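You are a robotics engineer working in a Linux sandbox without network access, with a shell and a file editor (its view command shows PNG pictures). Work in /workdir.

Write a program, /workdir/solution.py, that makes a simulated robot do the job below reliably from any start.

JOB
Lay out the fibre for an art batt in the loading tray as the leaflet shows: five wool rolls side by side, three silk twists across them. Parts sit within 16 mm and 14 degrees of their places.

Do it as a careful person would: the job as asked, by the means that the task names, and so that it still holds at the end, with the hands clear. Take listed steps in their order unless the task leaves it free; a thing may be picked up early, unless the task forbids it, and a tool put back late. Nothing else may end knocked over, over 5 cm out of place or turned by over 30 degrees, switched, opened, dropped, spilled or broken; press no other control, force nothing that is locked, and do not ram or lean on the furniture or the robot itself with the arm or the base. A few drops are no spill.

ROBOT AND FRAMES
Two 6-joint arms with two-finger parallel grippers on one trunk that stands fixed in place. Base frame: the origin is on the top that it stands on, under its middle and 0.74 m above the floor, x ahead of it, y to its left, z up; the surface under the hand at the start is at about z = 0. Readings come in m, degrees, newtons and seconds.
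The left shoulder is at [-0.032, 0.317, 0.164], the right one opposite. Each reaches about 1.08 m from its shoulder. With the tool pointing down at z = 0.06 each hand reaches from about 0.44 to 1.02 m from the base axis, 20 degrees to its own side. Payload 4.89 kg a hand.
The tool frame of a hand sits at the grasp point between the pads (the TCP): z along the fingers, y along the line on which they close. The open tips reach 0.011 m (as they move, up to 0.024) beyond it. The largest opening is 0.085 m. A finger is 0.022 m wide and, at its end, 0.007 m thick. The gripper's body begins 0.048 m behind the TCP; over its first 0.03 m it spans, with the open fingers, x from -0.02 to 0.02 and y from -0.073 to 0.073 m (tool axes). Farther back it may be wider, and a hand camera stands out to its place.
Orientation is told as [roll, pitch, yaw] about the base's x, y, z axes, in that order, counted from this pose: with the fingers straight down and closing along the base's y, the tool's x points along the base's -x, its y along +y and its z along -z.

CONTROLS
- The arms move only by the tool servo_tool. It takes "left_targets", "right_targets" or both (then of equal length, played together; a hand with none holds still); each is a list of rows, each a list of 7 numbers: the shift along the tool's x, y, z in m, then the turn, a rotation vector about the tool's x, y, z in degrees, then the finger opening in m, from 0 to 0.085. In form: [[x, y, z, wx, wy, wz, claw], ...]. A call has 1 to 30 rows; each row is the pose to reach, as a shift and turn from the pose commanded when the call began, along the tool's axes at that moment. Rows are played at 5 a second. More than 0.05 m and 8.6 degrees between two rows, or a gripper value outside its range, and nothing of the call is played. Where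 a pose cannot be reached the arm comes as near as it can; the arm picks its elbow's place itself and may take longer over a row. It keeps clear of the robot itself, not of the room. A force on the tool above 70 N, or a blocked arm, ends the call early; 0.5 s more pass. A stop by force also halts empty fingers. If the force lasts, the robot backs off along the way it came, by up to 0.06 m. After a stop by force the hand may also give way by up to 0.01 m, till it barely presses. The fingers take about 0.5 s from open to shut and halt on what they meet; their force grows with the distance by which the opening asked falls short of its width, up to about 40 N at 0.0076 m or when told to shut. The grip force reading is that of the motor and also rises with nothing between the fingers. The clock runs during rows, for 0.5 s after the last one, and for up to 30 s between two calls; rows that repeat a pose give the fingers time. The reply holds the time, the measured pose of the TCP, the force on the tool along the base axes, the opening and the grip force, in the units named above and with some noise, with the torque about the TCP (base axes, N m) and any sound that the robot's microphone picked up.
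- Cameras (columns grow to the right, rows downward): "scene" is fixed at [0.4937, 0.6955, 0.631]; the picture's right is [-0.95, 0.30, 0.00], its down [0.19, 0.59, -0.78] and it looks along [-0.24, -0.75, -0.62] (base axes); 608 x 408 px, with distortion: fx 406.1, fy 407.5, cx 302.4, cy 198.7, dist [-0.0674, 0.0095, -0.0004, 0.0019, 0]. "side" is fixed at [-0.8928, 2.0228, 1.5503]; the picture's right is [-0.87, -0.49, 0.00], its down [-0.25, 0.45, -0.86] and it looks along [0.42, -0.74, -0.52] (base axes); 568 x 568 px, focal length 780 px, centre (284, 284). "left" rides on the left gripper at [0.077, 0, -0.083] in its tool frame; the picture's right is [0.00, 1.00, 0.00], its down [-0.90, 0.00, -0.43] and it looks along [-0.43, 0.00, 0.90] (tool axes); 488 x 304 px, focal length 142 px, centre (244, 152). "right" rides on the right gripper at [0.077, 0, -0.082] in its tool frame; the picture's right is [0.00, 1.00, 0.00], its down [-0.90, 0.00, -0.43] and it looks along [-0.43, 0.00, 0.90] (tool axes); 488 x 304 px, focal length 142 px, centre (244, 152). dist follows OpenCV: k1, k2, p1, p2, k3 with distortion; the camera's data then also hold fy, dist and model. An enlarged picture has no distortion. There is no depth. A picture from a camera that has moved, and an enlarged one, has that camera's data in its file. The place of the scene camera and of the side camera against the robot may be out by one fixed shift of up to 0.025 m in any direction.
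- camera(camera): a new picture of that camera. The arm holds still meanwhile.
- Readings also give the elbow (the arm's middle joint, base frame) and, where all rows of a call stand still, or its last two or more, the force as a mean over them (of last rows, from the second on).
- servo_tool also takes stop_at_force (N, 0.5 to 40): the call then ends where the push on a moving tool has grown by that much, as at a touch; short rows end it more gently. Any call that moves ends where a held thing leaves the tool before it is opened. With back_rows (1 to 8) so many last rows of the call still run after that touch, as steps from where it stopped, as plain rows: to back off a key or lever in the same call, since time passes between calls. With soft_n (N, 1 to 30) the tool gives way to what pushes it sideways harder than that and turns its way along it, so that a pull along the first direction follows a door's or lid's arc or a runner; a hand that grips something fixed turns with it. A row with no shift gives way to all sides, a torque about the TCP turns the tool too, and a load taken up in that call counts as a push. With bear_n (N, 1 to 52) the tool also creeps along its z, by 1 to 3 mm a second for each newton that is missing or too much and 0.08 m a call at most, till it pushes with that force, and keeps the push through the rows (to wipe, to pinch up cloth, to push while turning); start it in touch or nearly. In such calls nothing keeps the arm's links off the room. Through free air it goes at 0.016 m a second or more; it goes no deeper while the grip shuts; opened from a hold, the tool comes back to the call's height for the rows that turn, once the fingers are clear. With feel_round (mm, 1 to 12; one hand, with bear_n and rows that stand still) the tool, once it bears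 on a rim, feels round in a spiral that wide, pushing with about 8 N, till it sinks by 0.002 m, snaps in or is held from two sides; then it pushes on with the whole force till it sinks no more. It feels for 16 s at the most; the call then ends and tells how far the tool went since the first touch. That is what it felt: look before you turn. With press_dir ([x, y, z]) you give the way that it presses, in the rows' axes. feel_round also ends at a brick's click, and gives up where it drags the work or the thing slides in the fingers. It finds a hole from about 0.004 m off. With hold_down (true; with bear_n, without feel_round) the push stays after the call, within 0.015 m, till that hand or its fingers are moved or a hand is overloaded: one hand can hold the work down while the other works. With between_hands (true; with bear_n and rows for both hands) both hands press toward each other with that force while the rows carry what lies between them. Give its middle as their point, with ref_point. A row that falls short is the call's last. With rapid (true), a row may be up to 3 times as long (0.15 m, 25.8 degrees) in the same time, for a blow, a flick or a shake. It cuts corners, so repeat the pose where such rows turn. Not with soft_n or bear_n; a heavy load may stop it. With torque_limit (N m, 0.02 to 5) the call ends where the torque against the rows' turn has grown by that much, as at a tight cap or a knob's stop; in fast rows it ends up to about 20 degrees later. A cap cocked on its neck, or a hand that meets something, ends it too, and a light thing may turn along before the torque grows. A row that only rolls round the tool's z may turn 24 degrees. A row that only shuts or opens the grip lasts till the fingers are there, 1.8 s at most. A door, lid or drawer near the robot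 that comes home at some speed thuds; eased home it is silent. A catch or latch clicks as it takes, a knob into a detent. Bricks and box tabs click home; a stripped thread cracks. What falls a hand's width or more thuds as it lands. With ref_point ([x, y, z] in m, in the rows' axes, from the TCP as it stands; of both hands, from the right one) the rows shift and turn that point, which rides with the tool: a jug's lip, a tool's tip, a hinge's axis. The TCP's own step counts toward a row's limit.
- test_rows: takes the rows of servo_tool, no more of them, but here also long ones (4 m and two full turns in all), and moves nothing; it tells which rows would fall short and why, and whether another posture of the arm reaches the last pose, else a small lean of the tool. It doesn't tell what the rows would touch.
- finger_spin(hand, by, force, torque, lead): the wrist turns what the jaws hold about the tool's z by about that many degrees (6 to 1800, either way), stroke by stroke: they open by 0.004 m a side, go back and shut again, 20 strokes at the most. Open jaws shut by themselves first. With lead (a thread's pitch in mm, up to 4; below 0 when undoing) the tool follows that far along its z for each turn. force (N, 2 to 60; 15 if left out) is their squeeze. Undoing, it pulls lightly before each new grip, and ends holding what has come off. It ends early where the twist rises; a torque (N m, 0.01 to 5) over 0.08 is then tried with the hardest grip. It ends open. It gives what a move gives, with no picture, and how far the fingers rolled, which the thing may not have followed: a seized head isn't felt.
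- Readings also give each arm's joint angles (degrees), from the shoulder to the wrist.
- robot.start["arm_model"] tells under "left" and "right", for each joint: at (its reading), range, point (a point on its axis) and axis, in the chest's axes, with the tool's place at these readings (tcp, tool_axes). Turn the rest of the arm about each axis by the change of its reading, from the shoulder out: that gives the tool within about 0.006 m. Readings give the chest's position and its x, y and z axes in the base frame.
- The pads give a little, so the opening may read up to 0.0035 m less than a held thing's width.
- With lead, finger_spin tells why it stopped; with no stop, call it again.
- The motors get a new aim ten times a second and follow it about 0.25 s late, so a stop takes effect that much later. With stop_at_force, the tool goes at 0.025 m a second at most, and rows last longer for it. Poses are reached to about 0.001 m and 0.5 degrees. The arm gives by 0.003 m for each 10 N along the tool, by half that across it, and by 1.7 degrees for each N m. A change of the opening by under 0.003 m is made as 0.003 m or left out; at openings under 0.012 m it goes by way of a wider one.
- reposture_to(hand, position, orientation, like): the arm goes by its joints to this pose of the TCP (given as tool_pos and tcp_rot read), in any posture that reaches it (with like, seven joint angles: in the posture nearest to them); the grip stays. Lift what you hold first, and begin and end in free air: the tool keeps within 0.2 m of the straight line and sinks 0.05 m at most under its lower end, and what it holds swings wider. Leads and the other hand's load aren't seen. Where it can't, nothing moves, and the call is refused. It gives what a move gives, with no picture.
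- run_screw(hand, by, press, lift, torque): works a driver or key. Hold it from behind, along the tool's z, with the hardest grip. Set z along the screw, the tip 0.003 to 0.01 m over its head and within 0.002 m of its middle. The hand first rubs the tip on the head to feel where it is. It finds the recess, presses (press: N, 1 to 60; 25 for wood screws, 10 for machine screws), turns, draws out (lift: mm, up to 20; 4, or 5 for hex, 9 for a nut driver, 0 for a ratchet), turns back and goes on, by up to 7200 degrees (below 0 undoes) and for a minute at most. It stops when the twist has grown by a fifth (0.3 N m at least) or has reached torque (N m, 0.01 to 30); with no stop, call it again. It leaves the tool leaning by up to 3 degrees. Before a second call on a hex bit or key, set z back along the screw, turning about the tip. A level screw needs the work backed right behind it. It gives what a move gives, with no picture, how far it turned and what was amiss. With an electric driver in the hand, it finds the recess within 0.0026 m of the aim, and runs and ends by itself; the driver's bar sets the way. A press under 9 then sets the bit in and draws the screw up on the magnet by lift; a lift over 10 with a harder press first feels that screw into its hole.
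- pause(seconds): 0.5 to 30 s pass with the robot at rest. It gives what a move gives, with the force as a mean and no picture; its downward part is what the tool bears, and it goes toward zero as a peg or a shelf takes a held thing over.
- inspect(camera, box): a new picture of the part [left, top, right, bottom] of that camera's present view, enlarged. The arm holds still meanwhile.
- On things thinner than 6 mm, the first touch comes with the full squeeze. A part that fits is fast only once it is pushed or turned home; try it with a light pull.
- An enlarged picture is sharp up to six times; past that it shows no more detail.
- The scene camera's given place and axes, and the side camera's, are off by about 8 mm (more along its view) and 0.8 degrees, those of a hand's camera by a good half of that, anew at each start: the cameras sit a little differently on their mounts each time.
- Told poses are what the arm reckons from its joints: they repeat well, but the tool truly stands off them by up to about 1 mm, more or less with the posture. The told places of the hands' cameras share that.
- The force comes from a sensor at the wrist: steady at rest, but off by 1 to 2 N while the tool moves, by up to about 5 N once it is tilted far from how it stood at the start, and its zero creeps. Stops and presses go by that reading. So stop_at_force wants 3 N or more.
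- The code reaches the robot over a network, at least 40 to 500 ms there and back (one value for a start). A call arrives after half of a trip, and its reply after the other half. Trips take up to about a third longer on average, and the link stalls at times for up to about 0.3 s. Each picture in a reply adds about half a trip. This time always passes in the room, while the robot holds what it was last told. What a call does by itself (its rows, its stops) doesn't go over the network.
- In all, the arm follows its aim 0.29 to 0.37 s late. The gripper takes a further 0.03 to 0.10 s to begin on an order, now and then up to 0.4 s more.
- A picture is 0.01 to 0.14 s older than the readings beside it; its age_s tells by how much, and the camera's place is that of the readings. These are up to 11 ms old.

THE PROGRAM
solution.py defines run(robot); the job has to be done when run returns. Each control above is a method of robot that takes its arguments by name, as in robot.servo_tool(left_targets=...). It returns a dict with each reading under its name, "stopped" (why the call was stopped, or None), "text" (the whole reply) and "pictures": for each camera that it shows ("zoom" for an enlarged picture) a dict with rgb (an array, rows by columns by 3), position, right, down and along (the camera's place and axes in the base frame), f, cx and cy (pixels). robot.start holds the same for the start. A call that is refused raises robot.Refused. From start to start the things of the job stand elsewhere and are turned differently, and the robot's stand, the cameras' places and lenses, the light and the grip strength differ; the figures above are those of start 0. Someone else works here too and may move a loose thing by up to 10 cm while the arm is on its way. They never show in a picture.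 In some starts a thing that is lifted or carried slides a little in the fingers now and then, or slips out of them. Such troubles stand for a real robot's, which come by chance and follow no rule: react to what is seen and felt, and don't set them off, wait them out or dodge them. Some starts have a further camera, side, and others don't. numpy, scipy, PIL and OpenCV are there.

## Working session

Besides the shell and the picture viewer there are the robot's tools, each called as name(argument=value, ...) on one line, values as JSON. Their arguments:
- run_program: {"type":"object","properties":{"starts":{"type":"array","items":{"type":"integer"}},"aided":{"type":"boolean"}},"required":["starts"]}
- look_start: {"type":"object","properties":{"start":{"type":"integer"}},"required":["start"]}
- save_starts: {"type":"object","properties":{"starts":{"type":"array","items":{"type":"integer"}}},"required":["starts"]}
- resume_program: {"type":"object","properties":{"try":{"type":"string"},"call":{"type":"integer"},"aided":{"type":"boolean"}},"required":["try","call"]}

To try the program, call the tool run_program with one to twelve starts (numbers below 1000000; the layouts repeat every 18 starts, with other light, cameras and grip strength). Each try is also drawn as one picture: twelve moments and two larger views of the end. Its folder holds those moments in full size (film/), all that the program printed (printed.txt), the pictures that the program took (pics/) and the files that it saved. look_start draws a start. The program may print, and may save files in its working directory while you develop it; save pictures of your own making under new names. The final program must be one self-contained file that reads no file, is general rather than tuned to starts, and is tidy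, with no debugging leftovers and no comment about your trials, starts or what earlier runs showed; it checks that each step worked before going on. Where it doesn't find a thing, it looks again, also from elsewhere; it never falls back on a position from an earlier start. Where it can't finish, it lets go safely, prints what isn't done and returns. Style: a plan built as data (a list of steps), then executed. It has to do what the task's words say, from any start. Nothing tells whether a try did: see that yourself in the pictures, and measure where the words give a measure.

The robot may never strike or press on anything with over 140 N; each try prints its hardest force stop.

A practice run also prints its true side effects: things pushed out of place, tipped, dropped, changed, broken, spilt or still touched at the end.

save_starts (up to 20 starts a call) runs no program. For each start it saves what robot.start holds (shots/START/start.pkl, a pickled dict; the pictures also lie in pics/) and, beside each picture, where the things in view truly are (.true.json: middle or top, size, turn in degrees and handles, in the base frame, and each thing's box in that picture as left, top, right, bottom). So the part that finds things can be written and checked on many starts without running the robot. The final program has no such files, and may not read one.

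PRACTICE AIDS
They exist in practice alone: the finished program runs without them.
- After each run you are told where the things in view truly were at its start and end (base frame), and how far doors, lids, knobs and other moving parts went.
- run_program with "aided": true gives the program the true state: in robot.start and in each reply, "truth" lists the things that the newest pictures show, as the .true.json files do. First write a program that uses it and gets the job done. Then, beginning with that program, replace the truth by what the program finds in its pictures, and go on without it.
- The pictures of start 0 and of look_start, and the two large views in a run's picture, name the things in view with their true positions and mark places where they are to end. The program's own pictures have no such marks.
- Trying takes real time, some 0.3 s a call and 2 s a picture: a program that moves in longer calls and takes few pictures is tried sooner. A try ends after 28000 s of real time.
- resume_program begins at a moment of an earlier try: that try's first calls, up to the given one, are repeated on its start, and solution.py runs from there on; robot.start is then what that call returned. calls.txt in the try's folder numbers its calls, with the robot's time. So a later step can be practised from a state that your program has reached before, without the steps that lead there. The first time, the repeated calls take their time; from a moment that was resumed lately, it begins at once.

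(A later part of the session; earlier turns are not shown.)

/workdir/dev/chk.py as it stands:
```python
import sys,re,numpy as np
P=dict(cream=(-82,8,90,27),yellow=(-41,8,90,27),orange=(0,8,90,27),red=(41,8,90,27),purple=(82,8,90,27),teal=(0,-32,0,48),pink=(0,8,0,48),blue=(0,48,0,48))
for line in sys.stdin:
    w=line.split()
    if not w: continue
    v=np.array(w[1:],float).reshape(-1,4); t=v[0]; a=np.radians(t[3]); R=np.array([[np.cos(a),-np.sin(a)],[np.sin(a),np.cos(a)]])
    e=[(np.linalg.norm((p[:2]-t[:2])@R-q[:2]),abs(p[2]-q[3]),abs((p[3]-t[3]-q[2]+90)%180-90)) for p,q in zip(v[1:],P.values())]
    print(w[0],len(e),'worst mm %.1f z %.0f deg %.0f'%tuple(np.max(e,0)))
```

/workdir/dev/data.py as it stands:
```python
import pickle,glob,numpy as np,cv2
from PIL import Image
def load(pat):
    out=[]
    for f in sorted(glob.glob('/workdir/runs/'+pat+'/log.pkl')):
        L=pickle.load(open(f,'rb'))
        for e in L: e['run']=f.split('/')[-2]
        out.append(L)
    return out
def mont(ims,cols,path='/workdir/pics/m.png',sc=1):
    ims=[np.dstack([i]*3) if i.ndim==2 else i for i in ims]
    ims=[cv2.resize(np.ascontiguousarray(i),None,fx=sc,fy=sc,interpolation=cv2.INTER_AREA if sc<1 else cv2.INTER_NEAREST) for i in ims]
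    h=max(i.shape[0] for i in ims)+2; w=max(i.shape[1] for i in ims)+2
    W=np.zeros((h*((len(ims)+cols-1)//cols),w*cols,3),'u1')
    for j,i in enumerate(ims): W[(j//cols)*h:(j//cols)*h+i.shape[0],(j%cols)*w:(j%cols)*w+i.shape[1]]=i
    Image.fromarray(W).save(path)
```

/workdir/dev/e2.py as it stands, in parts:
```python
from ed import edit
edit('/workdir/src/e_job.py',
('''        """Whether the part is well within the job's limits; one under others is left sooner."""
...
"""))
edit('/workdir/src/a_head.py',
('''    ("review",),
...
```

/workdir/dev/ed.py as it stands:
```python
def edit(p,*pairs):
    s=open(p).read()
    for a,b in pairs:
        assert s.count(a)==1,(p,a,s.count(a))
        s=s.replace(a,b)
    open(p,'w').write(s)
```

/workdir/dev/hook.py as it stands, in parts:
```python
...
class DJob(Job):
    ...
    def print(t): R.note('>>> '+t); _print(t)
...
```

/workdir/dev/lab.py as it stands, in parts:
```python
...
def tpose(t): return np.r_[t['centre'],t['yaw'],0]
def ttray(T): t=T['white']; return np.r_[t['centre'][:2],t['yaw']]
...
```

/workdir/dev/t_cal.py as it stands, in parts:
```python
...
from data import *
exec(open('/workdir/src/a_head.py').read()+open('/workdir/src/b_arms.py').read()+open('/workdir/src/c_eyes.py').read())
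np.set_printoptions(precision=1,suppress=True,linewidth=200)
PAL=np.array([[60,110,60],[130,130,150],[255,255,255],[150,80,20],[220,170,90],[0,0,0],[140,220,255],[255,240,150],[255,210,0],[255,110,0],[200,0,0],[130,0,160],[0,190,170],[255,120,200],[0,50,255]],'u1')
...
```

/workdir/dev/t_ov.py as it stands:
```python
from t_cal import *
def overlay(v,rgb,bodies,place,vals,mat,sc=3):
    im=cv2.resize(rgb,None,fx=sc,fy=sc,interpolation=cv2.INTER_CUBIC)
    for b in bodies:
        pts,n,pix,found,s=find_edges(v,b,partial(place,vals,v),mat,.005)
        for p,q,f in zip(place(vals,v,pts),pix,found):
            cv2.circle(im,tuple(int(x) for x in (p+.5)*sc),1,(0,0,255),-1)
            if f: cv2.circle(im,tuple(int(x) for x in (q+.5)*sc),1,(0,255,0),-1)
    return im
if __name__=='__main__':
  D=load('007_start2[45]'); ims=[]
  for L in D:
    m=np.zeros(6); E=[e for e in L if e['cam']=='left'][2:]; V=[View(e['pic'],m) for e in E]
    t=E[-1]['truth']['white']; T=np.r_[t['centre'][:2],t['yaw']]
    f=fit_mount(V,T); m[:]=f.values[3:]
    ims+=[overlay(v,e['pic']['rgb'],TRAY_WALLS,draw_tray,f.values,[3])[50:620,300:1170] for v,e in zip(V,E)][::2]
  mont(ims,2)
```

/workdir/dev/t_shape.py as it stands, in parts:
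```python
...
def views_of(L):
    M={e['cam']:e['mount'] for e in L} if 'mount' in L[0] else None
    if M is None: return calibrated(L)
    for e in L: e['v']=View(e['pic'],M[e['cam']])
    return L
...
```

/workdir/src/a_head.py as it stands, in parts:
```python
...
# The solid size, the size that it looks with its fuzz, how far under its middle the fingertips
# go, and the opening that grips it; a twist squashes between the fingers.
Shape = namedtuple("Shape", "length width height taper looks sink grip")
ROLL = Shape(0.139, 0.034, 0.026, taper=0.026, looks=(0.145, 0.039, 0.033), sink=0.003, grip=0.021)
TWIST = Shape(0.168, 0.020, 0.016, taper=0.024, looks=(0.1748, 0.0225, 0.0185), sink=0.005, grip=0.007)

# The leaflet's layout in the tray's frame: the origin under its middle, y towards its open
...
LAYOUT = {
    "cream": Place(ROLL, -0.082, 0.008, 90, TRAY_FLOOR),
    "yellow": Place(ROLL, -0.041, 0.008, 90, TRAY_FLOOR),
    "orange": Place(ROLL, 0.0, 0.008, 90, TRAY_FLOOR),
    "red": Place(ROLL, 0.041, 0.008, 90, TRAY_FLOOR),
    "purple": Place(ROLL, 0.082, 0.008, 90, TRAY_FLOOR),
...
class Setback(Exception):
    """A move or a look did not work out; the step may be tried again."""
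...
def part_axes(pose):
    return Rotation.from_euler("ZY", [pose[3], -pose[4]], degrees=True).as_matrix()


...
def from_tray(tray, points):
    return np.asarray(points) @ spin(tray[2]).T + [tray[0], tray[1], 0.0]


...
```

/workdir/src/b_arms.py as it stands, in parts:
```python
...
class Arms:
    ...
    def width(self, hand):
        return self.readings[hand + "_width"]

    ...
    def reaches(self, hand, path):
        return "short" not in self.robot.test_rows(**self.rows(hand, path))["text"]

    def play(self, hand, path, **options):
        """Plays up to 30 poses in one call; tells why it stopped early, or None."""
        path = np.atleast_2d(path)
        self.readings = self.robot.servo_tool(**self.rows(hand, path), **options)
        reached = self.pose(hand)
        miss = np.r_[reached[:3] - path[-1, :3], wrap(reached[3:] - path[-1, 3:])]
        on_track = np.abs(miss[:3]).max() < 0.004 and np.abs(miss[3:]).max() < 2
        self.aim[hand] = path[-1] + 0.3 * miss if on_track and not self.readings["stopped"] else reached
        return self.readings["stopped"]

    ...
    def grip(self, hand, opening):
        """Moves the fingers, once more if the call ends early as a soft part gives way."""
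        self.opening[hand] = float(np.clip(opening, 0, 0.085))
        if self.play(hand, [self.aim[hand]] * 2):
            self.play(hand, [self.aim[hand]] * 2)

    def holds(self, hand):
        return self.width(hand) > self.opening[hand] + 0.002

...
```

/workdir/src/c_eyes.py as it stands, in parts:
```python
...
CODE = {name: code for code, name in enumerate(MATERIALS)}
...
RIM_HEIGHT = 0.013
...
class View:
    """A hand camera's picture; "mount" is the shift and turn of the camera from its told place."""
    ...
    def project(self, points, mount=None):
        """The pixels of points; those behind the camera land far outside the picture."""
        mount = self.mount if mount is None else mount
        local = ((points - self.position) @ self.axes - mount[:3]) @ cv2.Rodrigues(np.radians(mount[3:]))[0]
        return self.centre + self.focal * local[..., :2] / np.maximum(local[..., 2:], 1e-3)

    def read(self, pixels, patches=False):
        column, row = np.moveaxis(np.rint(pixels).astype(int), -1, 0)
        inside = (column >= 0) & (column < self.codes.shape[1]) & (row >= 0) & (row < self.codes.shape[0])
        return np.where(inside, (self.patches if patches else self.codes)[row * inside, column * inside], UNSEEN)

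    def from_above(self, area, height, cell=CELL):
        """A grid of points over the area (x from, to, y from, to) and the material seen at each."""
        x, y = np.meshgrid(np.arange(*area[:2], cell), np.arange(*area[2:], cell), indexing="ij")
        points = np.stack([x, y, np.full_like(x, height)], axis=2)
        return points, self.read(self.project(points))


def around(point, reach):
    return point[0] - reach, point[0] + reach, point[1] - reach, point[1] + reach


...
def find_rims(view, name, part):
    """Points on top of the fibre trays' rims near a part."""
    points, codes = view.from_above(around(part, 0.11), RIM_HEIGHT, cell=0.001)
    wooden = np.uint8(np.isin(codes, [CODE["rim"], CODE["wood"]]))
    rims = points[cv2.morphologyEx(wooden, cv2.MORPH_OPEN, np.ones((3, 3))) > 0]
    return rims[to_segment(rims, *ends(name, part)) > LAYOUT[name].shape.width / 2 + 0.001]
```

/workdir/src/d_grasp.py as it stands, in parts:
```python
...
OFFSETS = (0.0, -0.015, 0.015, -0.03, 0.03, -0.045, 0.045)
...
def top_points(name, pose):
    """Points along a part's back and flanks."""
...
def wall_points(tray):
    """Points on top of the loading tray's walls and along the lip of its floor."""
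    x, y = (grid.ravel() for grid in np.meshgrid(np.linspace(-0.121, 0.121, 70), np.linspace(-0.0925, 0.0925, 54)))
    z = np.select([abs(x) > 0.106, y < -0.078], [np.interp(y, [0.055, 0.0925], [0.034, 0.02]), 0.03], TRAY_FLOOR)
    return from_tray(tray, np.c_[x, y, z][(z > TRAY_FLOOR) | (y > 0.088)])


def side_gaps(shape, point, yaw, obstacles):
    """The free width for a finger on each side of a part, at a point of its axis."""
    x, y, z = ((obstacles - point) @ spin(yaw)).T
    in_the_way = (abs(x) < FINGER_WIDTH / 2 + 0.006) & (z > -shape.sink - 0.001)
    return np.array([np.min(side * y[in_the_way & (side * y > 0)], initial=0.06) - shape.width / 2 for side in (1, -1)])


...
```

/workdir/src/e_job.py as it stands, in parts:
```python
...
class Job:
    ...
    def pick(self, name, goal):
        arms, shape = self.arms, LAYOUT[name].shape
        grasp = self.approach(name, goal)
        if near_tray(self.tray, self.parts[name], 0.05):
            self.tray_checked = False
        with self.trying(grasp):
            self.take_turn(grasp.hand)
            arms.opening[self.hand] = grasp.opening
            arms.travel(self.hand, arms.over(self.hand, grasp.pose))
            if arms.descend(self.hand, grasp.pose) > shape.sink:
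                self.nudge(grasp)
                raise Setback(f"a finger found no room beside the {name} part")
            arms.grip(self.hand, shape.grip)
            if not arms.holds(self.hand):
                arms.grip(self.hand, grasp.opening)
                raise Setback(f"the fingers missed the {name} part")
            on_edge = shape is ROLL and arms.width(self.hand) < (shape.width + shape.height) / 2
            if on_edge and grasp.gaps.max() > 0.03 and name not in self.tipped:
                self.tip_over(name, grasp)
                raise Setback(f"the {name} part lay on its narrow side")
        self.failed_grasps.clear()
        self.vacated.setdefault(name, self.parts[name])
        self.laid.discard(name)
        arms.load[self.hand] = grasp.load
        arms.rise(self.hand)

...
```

```bash
cd /workdir && python dev/chk.py <<'E'
108 329 -86 17 -4  246 -75 27 87  286 -75 27 86  327 -78 27 86  362 -81 27 87  411 -84 27 86  328 -119 48 176  329 -78 48 -3  330 -39 48 -3
109 326 -55 17 157  401 -95 27 67  363 -80 27 67  326 -62 27 67  289 -48 27 -113  248 -29 27 68  336 -24 48 -22  327 -64 48 158  305 -99 48 158
110 316 43 17 32  239 1 27 122  272 25 27 -57  310 49 27 -58  339 67 27 -58  381 92 27 -58  334 16 48 -148  311 49 48 -148  291 85 48 -148
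111 417 -77 17 -81  412 9 27 9  417 -31 27 9  424 -74 27 9  430 -113 27 -171  438 -157 27 9  385 -80 48 -82  425 -75 48 -82  464 -67 48 -81
112 365 -51 17 49  304 -109 27 -42  330 -79 27 -41  359 -47 27 -41  384 -17 27 -41  413 14 27 -41  387 -70 48 -131  357 -45 48 49  330 -17 48 -131
113 311 -33 17 176  397 -48 27 85  353 -45 27 -94  313 -42 27 85  274 -38 27 -94  230 -36 27 86  316 -1 48 176  310 -41 48 -5  306 -82 48 -4
114 297 -58 17 -171  383 -53 27 -81  342 -57 27 -80  301 -66 27 -81  258 -72 27 99  219 -78 27 99  295 -25 48 -171  296 -66 48 -170  308 -104 48 9
115 281 -38 17 -15  200 -8 27 -106  241 -18 27 -105  280 -30 27 75  314 -38 27 75  362 -51 27 75  270 -68 48 -15  282 -30 48 -15  294 9 48 -16
116 387 -61 17 -2  304 -52 27 -92  346 -50 27 -91  385 -53 27 -93  427 -55 27 88  468 -57 27 88  383 -93 48 -2  388 -54 48 -2  390 -13 48 178
E
tail -75 runs/017_start109/calls.txt | tr '\n' ';' | sed 's/ s / /g; s/servo_tool/S/g; s/test_rows/T/g; s/camera/CAM/g'; ls runs/017_start109/pics | grep png | tail -22 | tr '\n' ' '
```

```text
108 8 worst mm 8.5 z 0 deg 1
109 8 worst mm 4.4 z 0 deg 1
110 8 worst mm 8.8 z 0 deg 1
111 8 worst mm 4.5 z 0 deg 1
112 8 worst mm 3.1 z 0 deg 1
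113 8 worst mm 4.9 z 0 deg 1
114 8 worst mm 4.1 z 0 deg 1
115 8 worst mm 9.1 z 0 deg 1
116 8 worst mm 2.9 z 0 deg 1
267 327.5 T;268 330.5 S;269 330.7 T;270 334.2 S;271 334.4 CAM;272 334.9 T;273 336.1 S;274 336.3 CAM;275 337.0 T;276 338.0 S;277 338.2 T;278 342.2 S;279 342.4 T;280 346.3 S;281 352.3 S;282 354.2 S;283 354.4 CAM;284 354.8 T;285 357.8 S;286 358.0 T;287 362.8 S;288 363.0 T;289 366.9 S;290 367.0 CAM;291 367.4 T;292 368.8 S;293 368.9 CAM;294 370.4 T;295 374.9 S;296 375.0 T;297 377.6 S;298 377.8 CAM;299 378.2 T;300 379.4 S;301 379.6 CAM;302 380.4 T;303 382.0 S;304 382.2 CAM;305 382.5 T;306 383.8 S;307 383.9 CAM;308 384.9 T;309 385.9 S;310 386.1 T;311 388.7 S;312 388.9 T;313 392.4 S;314 394.6 S;315 396.2 S;316 396.4 CAM;317 396.7 T;318 399.9 S;319 400.1 CAM;320 400.7 T;321 402.1 S;322 402.3 T;323 405.6 S;324 407.1 S;325 408.5 S;326 408.7 T;327 413.5 S;328 413.7 T;329 417.6 S;330 417.8 CAM;331 418.2 T;332 419.4 S;333 419.6 CAM;334 420.9 T;335 422.1 S;336 422.3 CAM;337 422.6 T;338 423.9 S;339 424.0 CAM;340 425.4 T;341 429.2 S;267_right.png 272_left.png 275_left.png 285_left.png 288_left.png 298_left.png 301_left.png 306_right.png 310_right.png 320_right.png 327_right.png 330_right.png 336_right.png 339_right.png 342_right.png 345_right.png 355_right.png 358_right.png 370_right.png 373_right.png 376_right.png 379_right.png 
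```

View /workdir/runs/017_start109/film.png

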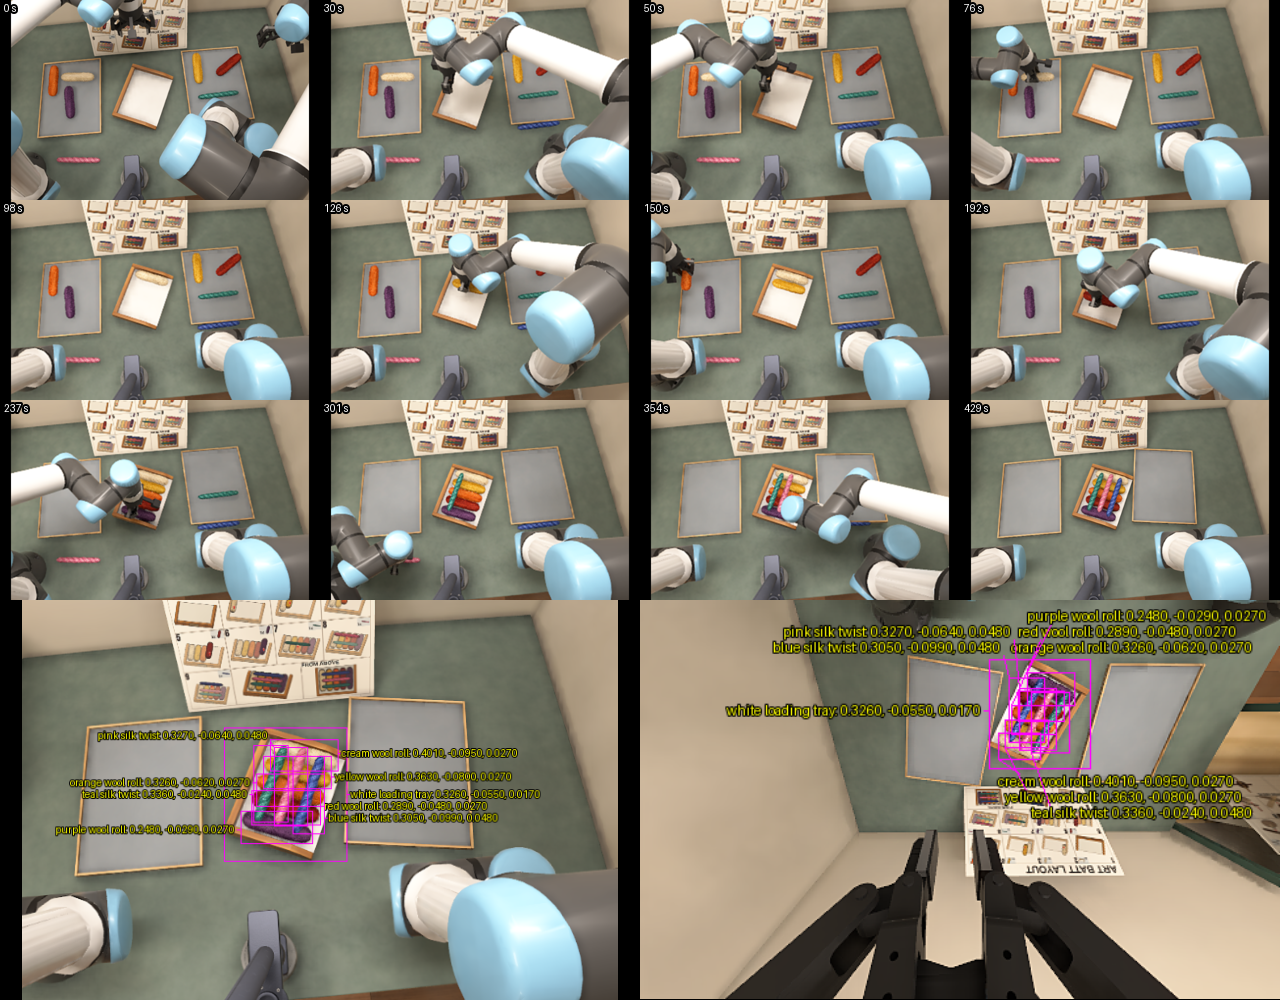

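```bash
cd /workdir/dev && python - <<'E'
from data import *
d='/workdir/runs/017_start109/pics/'
import os
F=sorted(f for f in os.listdir(d) if f.endswith('png'))
print(F[-18:])
mont([np.array(Image.open(d+f).convert('RGB')) for f in F[-14:-5]],3)
E
grep -h -A6 "grasp blue" ../runs/01[0-6]_start{37,55}/notes.txt | cut -c1-150 | grep -v stop | head -40
```

```text
['288_left.png', '298_left.png', '301_left.png', '306_right.png', '310_right.png', '320_right.png', '327_right.png', '330_right.png', '336_right.png', '339_right.png', '342_right.png', '345_right.png', '355_right.png', '358_right.png', '370_right.png', '373_right.png', '376_right.png', '379_right.png']
[262 p54 t310] grasp blue right at [ 0.174 -0.346  0.014] c18.6 yaw91 roll0 pitch40 off23 gaps[49  2] err(-0.9 1.3 6.0|-0.6 sl0.0/0)
[268 p54 t317]   descend short 4.3
[270 p54 t321] >>> lay: the blue part has slipped out
[276 p56 t324] grasp blue right at [ 0.163 -0.344  0.008] c8.0 yaw93 roll0 pitch40 off23 gaps[49 15] err(-0.5 0.2 0.0|0.0 sl-0.0/0)
[282 p56 t333]   descend short 2.4
[284 p56 t336] >>> lay: the fingers missed the blue part
[291 p58 t341] grasp blue right at [ 0.162 -0.345  0.008] c7.0 yaw95 roll0 pitch40 off34 gaps[49 49] err(-1.0 0.4 0.0|0.1 sl-0.0/0)
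[297 p58 t349]   descend short 2.1
[299 p58 t353] >>> lay: the fingers missed the blue part
[306 p60 t358] grasp blue right at [ 0.161 -0.346  0.008] c7.0 yaw95 roll0 pitch40 off34 gaps[49 49] err(-0.7 -0.1 0.0|-0.1 sl-0.0/0)
[312 p60 t366]   descend short 2.0
[314 p60 t370] >>> lay: the fingers missed the blue part
[321 p62 t374] grasp blue right at [ 0.16  -0.346  0.008] c7.0 yaw95 roll0 pitch40 off34 gaps[49 49] err(-1.1 -0.2 -0.0|0.7 sl-0.0/0)
[327 p62 t382]   descend short 2.0
[329 p62 t386] >>> lay: the fingers missed the blue part
[336 p64 t391] grasp blue right at [ 0.16  -0.347  0.008] c7.0 yaw95 roll0 pitch40 off34 gaps[49 49] err(-0.7 0.3 0.0|0.1 sl-0.0/0)
[342 p64 t399]   descend short 0.5
[344 p64 t403] >>> lay: the fingers missed the blue part
[351 p66 t408] grasp blue right at [ 0.16  -0.347  0.008] c7.0 yaw95 roll0 pitch40 off34 gaps[49 49] err(-1.3 0.6 0.0|0.4 sl-0.0/0)
[357 p66 t416]   descend short 0.3
[359 p66 t420] >>> lay: the fingers missed the blue part
[366 p68 t424] grasp blue right at [ 0.159 -0.347  0.008] c7.0 yaw95 roll0 pitch40 off34 gaps[49 21] err(-0.1 0.6 0.0|0.5 sl-0.0/0)
[372 p68 t432]   descend short -0.4
[374 p68 t436] >>> lay: the fingers missed the blue part
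[381 p70 t440] grasp blue right at [ 0.159 -0.348  0.008] c7.1 yaw96 roll0 pitch40 off34 gaps[49 49] err(-0.6 0.4 0.0|0.7 sl-0.0/0)
[387 p70 t448]   descend short 0.1
[389 p70 t452] >>> lay: the fingers missed the blue part
[396 p72 t457] grasp blue right at [ 0.159 -0.348  0.008] c7.2 yaw96 roll0 pitch40 off34 gaps[49 49] err(-0.3 0.2 0.0|0.4 sl-0.0/0)
[402 p72 t466]   descend short -0.3
[405 p73 t468]   held blue w0.0141 [32.3  1.  54.7 -0.6 37. ]  err(1.2 0.5 -1.8|0.4 sl-2.8/0)
[408 p74 t472]   held blue w0.0141 [28.5  1.6 54.7 -0.4 34.8]  err(4.4 2.1 -3.8|-0.1 sl-2.3/3)
[412 p74 t477]   descend short 0.2
[422 p76 t491]   check cr(-5 -3 0|0) ye(-5 -1 -0|-0) or(-3 -1 -0|-1) re(-6 1 -0|1) pu(1 1 0|-0) te(-2 -0 0|-0) pi(-2 1 0|-0) bl(-2 -1 0|0)
[428 p78 t495]   check cr(-5 -3 0|0) ye(-5 -0 0|-0) or(-3 -0 -0|-1) re(-7 2 1|1) pu(2 1 0|-0) te(-2 0 0|-0) pi(-2 1 0|-1) bl(-2 -1 0|1)
--
[334 p70 t404] grasp blue right at [ 0.175 -0.347  0.008] c16.8 yaw91 roll0 pitch40 off23 gaps[49  3] err(-2.2 0.0 -0.0|-0.6 sl0.0/0)
[340 p70 t412]   descend short 8.7
[342 p70 t416] >>> lay: a finger found no room beside the blue part
[349 p72 t421] grasp blue right at [ 0.168 -0.348  0.008] c10.1 yaw94 roll0 pitch30 off39 gaps[49 49] err(-2.6 -0.5 -0.0|1.0 sl-0.0/0)
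[355 p72 t429]   descend short 8.0
```

View /workdir/pics/m.png

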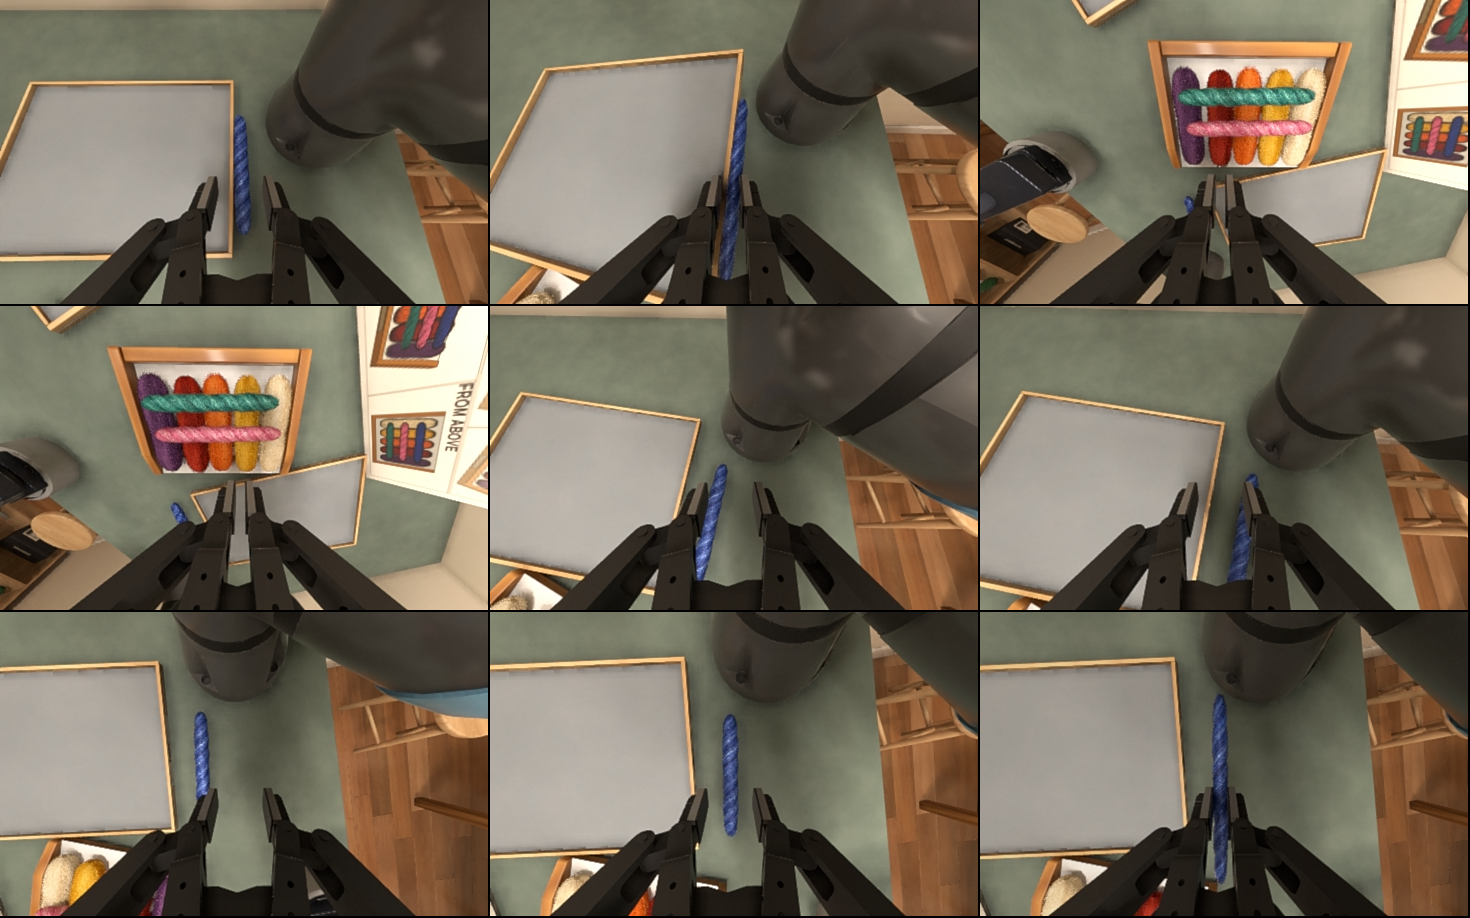

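```bash
cd /workdir/dev && cat > t_rim.py <<'E'
from lab import *
import json
exec(open('/workdir/src/d_grasp.py').read())
def pic(f):
    j=json.load(open(f[:-3]+'json')); j['rgb']=np.array(Image.open(f).convert('RGB')); return j
d='/workdir/runs/017_start109/pics/'
items=[(View(pic(d+n+'_right.png'),np.zeros(6)),pic(d+n+'_right.png')['rgb'],np.array([.175,-.345,.008,92,0])) for n in('310','320')]
L=load('014_start55')[0]
from t_shape import views_of
views_of(L)
for i in (69,71,73): items.append((L[i]['v'],L[i]['pic']['rgb'],tpose(L[i]['truth']['blue'])))
ims=[[],[],[]]
for v,rgb,p in items:
    P,c=v.from_above(around(p,.11),RIM_HEIGHT,cell=.001); px=np.float32(v.project(P))
    im=cv2.remap(rgb,px[...,0],px[...,1],cv2.INTER_LINEAR); ims[0].append(im); ims[1].append(PAL[c])
    r=find_rims(v,'blue',p); m=im.copy(); ij=np.rint((r[:,:2]-P[0,0,:2])/.001).astype(int); m[ij[:,0],ij[:,1]]=[255,0,0]; ims[2].append(m)
mont(sum(ims,[]),len(items),sc=1.3)
E
python t_rim.py
```

```text
(no output)
```

View /workdir/pics/m.png

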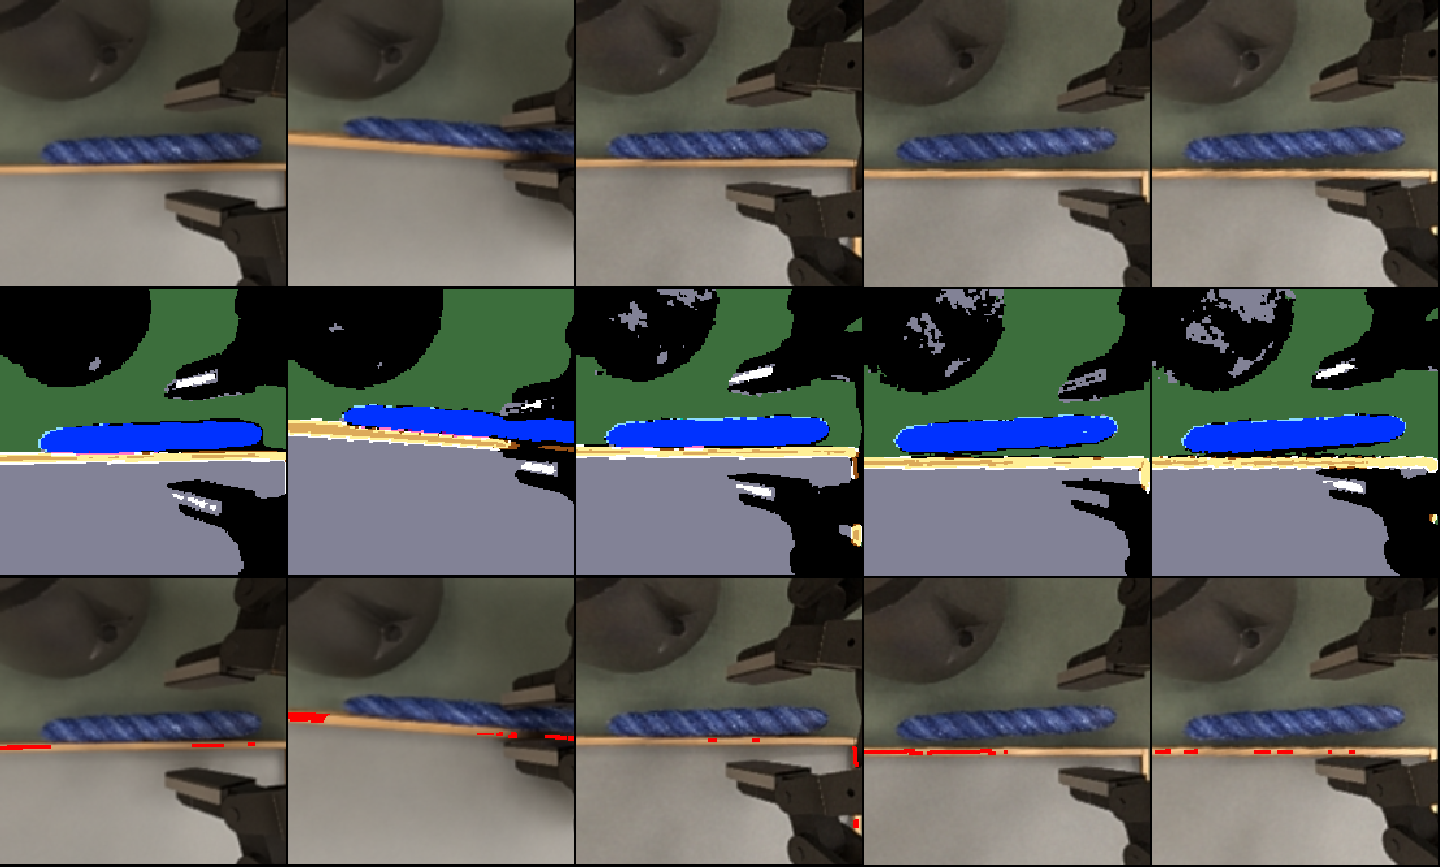

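```bash
cd /workdir && cat > solution.py <<'E'
def run(robot):
    print({k: robot.start[k] for k in ("right_width", "right_grasp_force", "right_force", "right_tool_pos", "right_tcp_rot")})
    r = robot.pause(seconds=0.5)
    print({k: r[k] for k in ("right_width", "right_grasp_force", "right_force")})
E
grep -h "held .*w0.0" runs/01[3-6]_*/notes.txt | grep -E "teal|pink|blue" | sed 's/.* w\(0\.[0-9]*\).*/\1/' | sort | uniq -c | tr '\n' ' '; sed -n 262,283p runs/017_start109/calls.txt | tr '\n' ';'
```

```text
      2 0.0103       3 0.0112      18 0.0115      13 0.0116       8 0.0117      16 0.0119      27 0.0120      17 0.0123       5 0.0124      33 0.0125       6 0.0127      13 0.0133 262 324.3 s servo_tool;263 324.5 s camera;264 324.8 s test_rows;265 326.0 s servo_tool;266 326.2 s camera;267 327.5 s test_rows;268 330.5 s servo_tool;269 330.7 s test_rows;270 334.2 s servo_tool;271 334.4 s camera;272 334.9 s test_rows;273 336.1 s servo_tool;274 336.3 s camera;275 337.0 s test_rows;276 338.0 s servo_tool;277 338.2 s test_rows;278 342.2 s servo_tool;279 342.4 s test_rows;280 346.3 s servo_tool;281 352.3 s servo_tool;282 354.2 s servo_tool;283 354.4 s camera;
```

resume_program(try="017_start109", call=281, aided=true)

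```text
start 109: the program ran to its end; ended at 354 s after 1 calls; force stops 0; side effects: silk tray is still touched; twist blue is still touched; picture: runs/018_start109/film.png
truly, at the start (base frame, m): white loading tray middle [0.326, -0.055, 0.017], turned 157.0 degrees; cream wool roll middle [0.439, 0.224, 0.019], turned 85.0 degrees; yellow wool roll middle [0.432, -0.295, 0.019], turned -3.0 degrees; orange wool roll middle [0.432, 0.33, 0.019], turned 0.0 degrees; red wool roll middle [0.435, -0.433, 0.02], turned -55.0 degrees; purple wool roll middle [0.327, 0.255, 0.019], turned 6.0 degrees; teal silk twist middle [0.302, -0.365, 0.014], turned -88.0 degrees; pink silk twist middle [0.088, 0.217, 0.008], turned 85.0 degrees; blue silk twist middle [0.175, -0.345, 0.008], turned 92.0 degrees; art batt leaflet middle [0.64, -0.055, 0.133], turned -90.0 degrees; second fibre tray middle [0.357, -0.365, 0.007], turned -90.0 degrees; first fibre tray middle [0.357, 0.255, 0.007], turned -90.0 degrees
truly, at the end (base frame, m): white loading tray middle [0.326, -0.055, 0.017], turned 157.0 degrees; cream wool roll middle [0.401, -0.096, 0.027], turned 66.0 degrees; yellow wool roll middle [0.363, -0.08, 0.027], turned 67.0 degrees; orange wool roll middle [0.326, -0.062, 0.027], turned 67.0 degrees; red wool roll middle [0.289, -0.048, 0.027], turned -113.0 degrees; purple wool roll middle [0.248, -0.029, 0.027], turned 68.0 degrees; teal silk twist middle [0.336, -0.025, 0.048], turned -22.0 degrees; pink silk twist middle [0.327, -0.064, 0.048], turned 158.0 degrees; blue silk twist middle [0.173, -0.345, 0.008], turned 91.0 degrees; second fibre tray middle [0.349, -0.364, 0.007], turned -89.0 degrees
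{'right_width': 0.0163, 'right_grasp_force': 25.9, 'right_force': [1.8, 0.2, 6.2], 'right_tool_pos': [0.175, -0.326, 0.0317], 'right_tcp_rot': [-0.2, 39.7, 91.7]}
{'right_width': 0.0163, 'right_grasp_force': 26.3, 'right_force': [1.9, 0.2, 6.2]}
```

```bash
cd /workdir/dev && cat > e3.py <<'E'
from ed import edit
edit('/workdir/src/c_eyes.py',
('''    """Points on top of the fibre trays' rims near a part."""
''','''    """Points on top of the fibre trays' rims near a part; their pale wood may pass for cream."""
'''),
('''[CODE["rim"], CODE["wood"]]))''','''[CODE[tint] for tint in ("rim", "wood", "cream") if tint != name]))'''))
E
python e3.py; cat > t_rim2.py <<'E'
from lab import *
from t_shape import views_of
exec(open('/workdir/src/d_grasp.py').read())
W=set(); out=[]; ims=[]
for L in [L for p in sys.argv[1:] for L in load(p)]:
    M={e['cam']:e['mount'] for e in L}
    for i,e in enumerate(L[:110]):
        if e['tag']=='check_load' and LAYOUT[e['load'][0]].shape is TWIST: W.add((round(e['read'][e['cam']+'_width']*1e3,1),round(e['read'][e['cam']+'_grasp_force'])))
        if e['tag']=='approach' and L[i+1]['tag']!='approach':
            T=e['truth']; tcp=np.array(e['read'][e['cam']+'_tool_pos'])
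            n=min([n for n in LAYOUT if n in T],key=lambda n:np.linalg.norm(T[n]['centre']-tcp)); p=tpose(T[n]); sh=LAYOUT[n].shape
            if p[2]>.0165: continue
            v=View(e['pic'],M[e['cam']]); r=find_rims(v,n,p); true=[]
            for k in('first','second'):
                if k in T:
                    x,y=[g.ravel() for g in np.meshgrid(np.linspace(-.13,.13,261),np.linspace(-.17,.17,341))]; m=(abs(x)>.1249)|(abs(y)>.1649)
                    true.append(from_tray(np.r_[T[k]['centre'][:2],T[k]['yaw']],np.c_[x,y,0*x+.013][m]))
            true=np.vstack(true); others=np.vstack([top_points(k,tpose(T[k])) for k in LAYOUT if k!=n and k in T]+[wall_points(ttray(T))])
            G=np.array([[side_gaps(sh,p[:3]+o*part_axes(p)[:,0],p[3],np.vstack([ob,others])) for o in OFFSETS] for ob in(r,true)]).clip(max=.022)*1e3
            d=G[0]-G[1]
            if G[1].min()<20 or abs(d).max()>2: print(e['run'][-6:],n,'true min %.0f'%G[1].min(),'err %.0f..%.0f'%(d.min(),d.max()))
print(sorted(W))
E
python t_rim2.py '013_*' '014_*' '016_*' '015_*' | cut -c1-900
```

```text
tart44 pink true min 19 err -1..0
tart45 pink true min 19 err -2..0
tart46 blue true min 20 err -0..0
tart48 pink true min 19 err -1..2
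tart49 pink true min 19 err -2..0
tart51 pink true min 19 err 0..1
tart52 blue true min 16 err -1..0
tart53 pink true min 19 err -2..0
tart43 blue true min 2 err -2..0
tart47 cream true min -4 err -0..0
tart47 pink true min 19 err -2..0
tart55 blue true min 7 err -2..0
tart56 pink true min 19 err 0..2
tart57 pink true min -10 err -12..12
tart59 pink true min 19 err -2..0
tart60 blue true min -1 err -1..0
tart60 blue true min 0 err -2..0
tart60 blue true min 0 err -3..0
tart60 blue true min 0 err -3..0
tart60 blue true min 0 err -1..1
tart62 pink true min 19 err -0..1
tart63 pink true min 19 err -2..0
tart64 blue true min 20 err -1..0
tart66 cream true min 1 err -6..0
tart66 pink true min 19 err 0..1
[(10.3, 9), (11.2, 20), (11.2, 22), (11.5, 16), (11.5, 17), (11.5, 18), (11.5, 19), (11.5, 20), (11.5, 23), (11.6, 19), (11.6, 20), (11.6, 21), (11.6, 22), (11.6, 23), (11.6, 24), (11.7, 23), (11.7, 25), (11.7, 26), (11.9, 15), (11.9, 16), (11.9, 17), (11.9, 18), (12.0, 15), (12.0, 16), (12.0, 18), (12.0, 19), (12.0, 20), (12.0, 21), (12.3, 16), (12.3, 17), (12.3, 18), (12.3, 19), (12.3, 20), (12.4, 14), (12.4, 15), (12.5, 14), (12.5, 15), (12.5, 16), (12.5, 17), (12.5, 18), (12.5, 19), (12.7, 14), (13.3, 12), (13.3, 13)]
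```

```bash
cd /workdir/dev && grep -h "held .*w0.0" ../runs/01[3-6]_*/notes.txt | grep -v -E "teal|pink|blue" | sed 's/.* w\(0\.[0-9]*\).*/\1/' | sort | uniq -c | tr '\n' ' '; sed -n 65,76p ../runs/014_start55/notes.txt | cut -c1-120; python - <<'E'
from data import *
L=load('014_start55')[0]
for i in range(68,76):
    T=L[i]['truth']; print(i,L[i]['tag'],[(T[k]['centre'],T[k]['yaw'],T[k]['tilt']) for k in('blue','second')])
E
cat > e4.py <<'E'
from ed import edit
edit('/workdir/src/a_head.py',
('''# go, and the opening that grips it; a twist squashes between the fingers.
Shape = namedtuple("Shape", "length width height taper looks sink grip")
ROLL = Shape(0.139, 0.034, 0.026, taper=0.026, looks=(0.145, 0.039, 0.033), sink=0.003, grip=0.021)
TWIST = Shape(0.168, 0.020, 0.016, taper=0.024, looks=(0.1748, 0.0225, 0.0185), sink=0.005, grip=0.007)
''','''# go, the opening asked to grip it and the one that then reads; a twist squashes between the fingers.
Shape = namedtuple("Shape", "length width height taper looks sink grip held")
ROLL = Shape(0.139, 0.034, 0.026, taper=0.026, looks=(0.145, 0.039, 0.033), sink=0.003, grip=0.021, held=0.034)
TWIST = Shape(0.168, 0.020, 0.016, taper=0.024, looks=(0.1748, 0.0225, 0.0185), sink=0.005, grip=0.007, held=0.012)
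'''))
edit('/workdir/src/e_job.py',
('''            if not arms.holds(self.hand):
                arms.grip(self.hand, grasp.opening)
                raise Setback(f"the fingers missed the {name} part")
            on_edge = shape is ROLL and arms.width(self.hand) < (shape.width + shape.height) / 2
            if on_edge and grasp.gaps.max() > 0.03 and name not in self.tipped:
''','''            surplus = arms.width(self.hand) - shape.held
            if not arms.holds(self.hand) or surplus > 0.003:
                arms.grip(self.hand, grasp.opening)
                raise Setback(f"the fingers {'caught more than' if surplus > 0 else 'missed'} the {name} part")
            if surplus < -0.004 and grasp.gaps.max() > 0.03 and name not in self.tipped:
'''))
E
python e4.py; cd ..; cat src/*.py dev/hook.py > solution.py
```

```text
      2 0.0333       2 0.0336      14 0.0338      55 0.0339     112 0.0340      71 0.0341       3 0.0343       1 0.0344       1 0.0345       2 0.0347       5 0.0348       2 0.0349       2 0.0352 [334 p70 t404] grasp blue right at [ 0.175 -0.347  0.008] c16.8 yaw91 roll0 pitch40 off23 gaps[49  3] err(-2.2 0.0 -0.0|
[340 p70 t412] stop stopped in row 10 (right hand): the force on the tool changed by as much as was asked; the commanded
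[340 p70 t412]   descend short 8.7
[342 p70 t416] >>> lay: a finger found no room beside the blue part
[349 p72 t421] grasp blue right at [ 0.168 -0.348  0.008] c10.1 yaw94 roll0 pitch30 off39 gaps[49 49] err(-2.6 -0.5 -0.0
[355 p72 t429] stop stopped in row 10 (right hand): the force on the tool changed by as much as was asked; the commanded
[355 p72 t429]   descend short 8.0
[355 p72 t429] >>> lay: a finger found no room beside the blue part
[362 p74 t434] grasp blue right at [ 0.168 -0.348  0.008] c17.9 yaw94 roll0 pitch40 off34 gaps[49 12] err(-3.1 -0.4 -0.0
[368 p74 t444]   descend short 1.1
[371 p75 t447]   held blue w0.0120 [34.5 -1.4 56.3 -1.7 39.3]  err(-1.7 -0.5 1.0|-1.1 sl-0.8/1)
[374 p76 t451]   held blue w0.0120 [34.6 -0.6 57.3 -1.7 40.2]  err(-2.7 1.2 -0.4|-1.2 sl0.8/1)
68 approach [([0.175, -0.345, 0.008], 92.0, 0), ([0.357, -0.365, 0.007], -90.0, 0)]
69 approach [([0.175, -0.345, 0.008], 92.0, 0), ([0.357, -0.365, 0.007], -90.0, 0)]
70 approach [([0.167, -0.345, 0.008], 93.0, 0), ([0.357, -0.365, 0.007], -90.0, 0)]
71 approach [([0.167, -0.345, 0.008], 93.0, 0), ([0.357, -0.365, 0.007], -90.0, 0)]
72 approach [([0.167, -0.345, 0.008], 93.0, 0), ([0.357, -0.365, 0.007], -90.0, 0)]
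73 approach [([0.167, -0.345, 0.008], 93.0, 0), ([0.357, -0.365, 0.007], -90.0, 0)]
74 check_load [([0.164, -0.346, 0.08], 95.0, 1), ([0.357, -0.365, 0.007], -90.0, 0)]
75 check_load [([0.305, -0.098, 0.079], 158.0, 1), ([0.357, -0.365, 0.007], -90.0, 0)]
```

resume_program(try="017_start109", call=266, aided=true)

```text
start 109: the program ran to its end; ended at 458 s after 97 calls; force stops 0; side effects: none; picture: runs/019_start109/film.png
truly, at the start (base frame, m): white loading tray middle [0.326, -0.055, 0.017], turned 157.0 degrees; cream wool roll middle [0.439, 0.224, 0.019], turned 85.0 degrees; yellow wool roll middle [0.432, -0.295, 0.019], turned -3.0 degrees; orange wool roll middle [0.432, 0.33, 0.019], turned 0.0 degrees; red wool roll middle [0.435, -0.433, 0.02], turned -55.0 degrees; purple wool roll middle [0.327, 0.255, 0.019], turned 6.0 degrees; teal silk twist middle [0.302, -0.365, 0.014], turned -88.0 degrees; pink silk twist middle [0.088, 0.217, 0.008], turned 85.0 degrees; blue silk twist middle [0.175, -0.345, 0.008], turned 92.0 degrees; art batt leaflet middle [0.64, -0.055, 0.133], turned -90.0 degrees; second fibre tray middle [0.357, -0.365, 0.007], turned -90.0 degrees; first fibre tray middle [0.357, 0.255, 0.007], turned -90.0 degrees
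truly, at the end (base frame, m): white loading tray middle [0.326, -0.055, 0.017], turned 157.0 degrees; cream wool roll middle [0.401, -0.096, 0.027], turned 66.0 degrees; yellow wool roll middle [0.363, -0.08, 0.027], turned 67.0 degrees; orange wool roll middle [0.326, -0.062, 0.027], turned 67.0 degrees; red wool roll middle [0.289, -0.048, 0.027], turned -113.0 degrees; purple wool roll middle [0.248, -0.029, 0.027], turned 68.0 degrees; teal silk twist middle [0.336, -0.025, 0.048], turned -22.0 degrees; pink silk twist middle [0.327, -0.064, 0.048], turned 158.0 degrees; blue silk twist middle [0.307, -0.099, 0.048], turned 158.0 degrees
lay: a finger found no room beside the blue part
All eight parts lie in their places.
```

```bash
cd /workdir/dev && cut -c1-150 ../runs/019_start109/notes.txt; python - <<'E'
from data import *
L=load('019_start109')[0]
for i in range(12,len(L)-4):
    T=L[i]['truth']; print(i,L[i]['tag'],[(T[k]['centre'],T[k]['yaw'],T[k]['tilt']) for k in('blue','second')])
E
```

```text
[40 p12 t387]   check cr(-3 0 0|-0) ye(-4 1 0|0) or(-3 -1 0|0) re(-5 1 0|1) pu(0 -1 -0|1) te(3 1 0|1) pi(-5 1 -0|1)
[48 p14 t397] grasp blue right at [ 0.175 -0.345  0.008] c17.7 yaw92 roll0 pitch40 off23 gaps[49  1] err(0.4 0.1 -0.0|-0.1 sl0.0/0)
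[54 p14 t405] stop stopped in row 10 (right hand): the force on the tool changed by as much as was asked; the commanded pose now lies on the row's li
[54 p14 t405]   descend short 8.4
[56 p14 t409] stop stopped in row 13 (right hand): the force on the tool changed by as much as was asked; the commanded pose now lies on the row's li
[56 p14 t409] >>> lay: a finger found no room beside the blue part
[63 p16 t414] grasp blue right at [ 0.167 -0.346  0.008] c15.9 yaw95 roll0 pitch30 off39 gaps[49 10] err(0.1 -0.5 0.0|1.5 sl-0.0/0)
[69 p16 t422]   descend short -0.3
[72 p17 t425]   held blue w0.0126 [39.1 -0.5 47.5 -1.  29.4]  err(0.6 0.3 0.6|-0.3 sl-0.7/0)
[75 p18 t428]   held blue w0.0126 [39.8 -1.  47.2 -0.9 28.7]  err(1.2 0.0 1.1|0.1 sl-0.8/1)
[79 p18 t434]   descend short 0.3
[89 p20 t448]   check cr(-3 -0 0|-1) ye(-4 -0 0|0) or(-4 -1 0|2) re(-5 2 -0|-0) pu(-0 -1 0|1) te(2 0 0|1) pi(-5 1 -0|1) bl(-1 1 -0|1)
[95 p22 t452]   check cr(-4 0 0|-0) ye(-4 0 0|0) or(-3 -1 0|1) re(-5 2 0|-0) pu(-0 -1 0|1) te(3 0 0|1) pi(-5 1 -0|1) bl(-1 1 0|1)
[97 p22 t458] >>> All eight parts lie in their places.
12 approach [([0.175, -0.345, 0.008], 92.0, 0), ([0.357, -0.365, 0.007], -90.0, 0)]
13 approach [([0.175, -0.345, 0.008], 92.0, 0), ([0.357, -0.365, 0.007], -90.0, 0)]
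14 approach [([0.167, -0.346, 0.008], 93.0, 0), ([0.357, -0.365, 0.007], -90.0, 0)]
15 approach [([0.167, -0.346, 0.008], 93.0, 0), ([0.357, -0.365, 0.007], -90.0, 0)]
16 check_load [([0.164, -0.347, 0.08], 95.0, 0), ([0.357, -0.365, 0.007], -90.0, 0)]
17 check_load [([0.309, -0.098, 0.08], 157.0, 1), ([0.357, -0.365, 0.007], -90.0, 0)]
```

```bash
cd /workdir && cat src/*.py > solution.py && python -c "import solution" && awk 'length>120' solution.py; md5sum solution.py
```

```text
fddb988531c3cd12b1c246a6e01baa5e  solution.py
```

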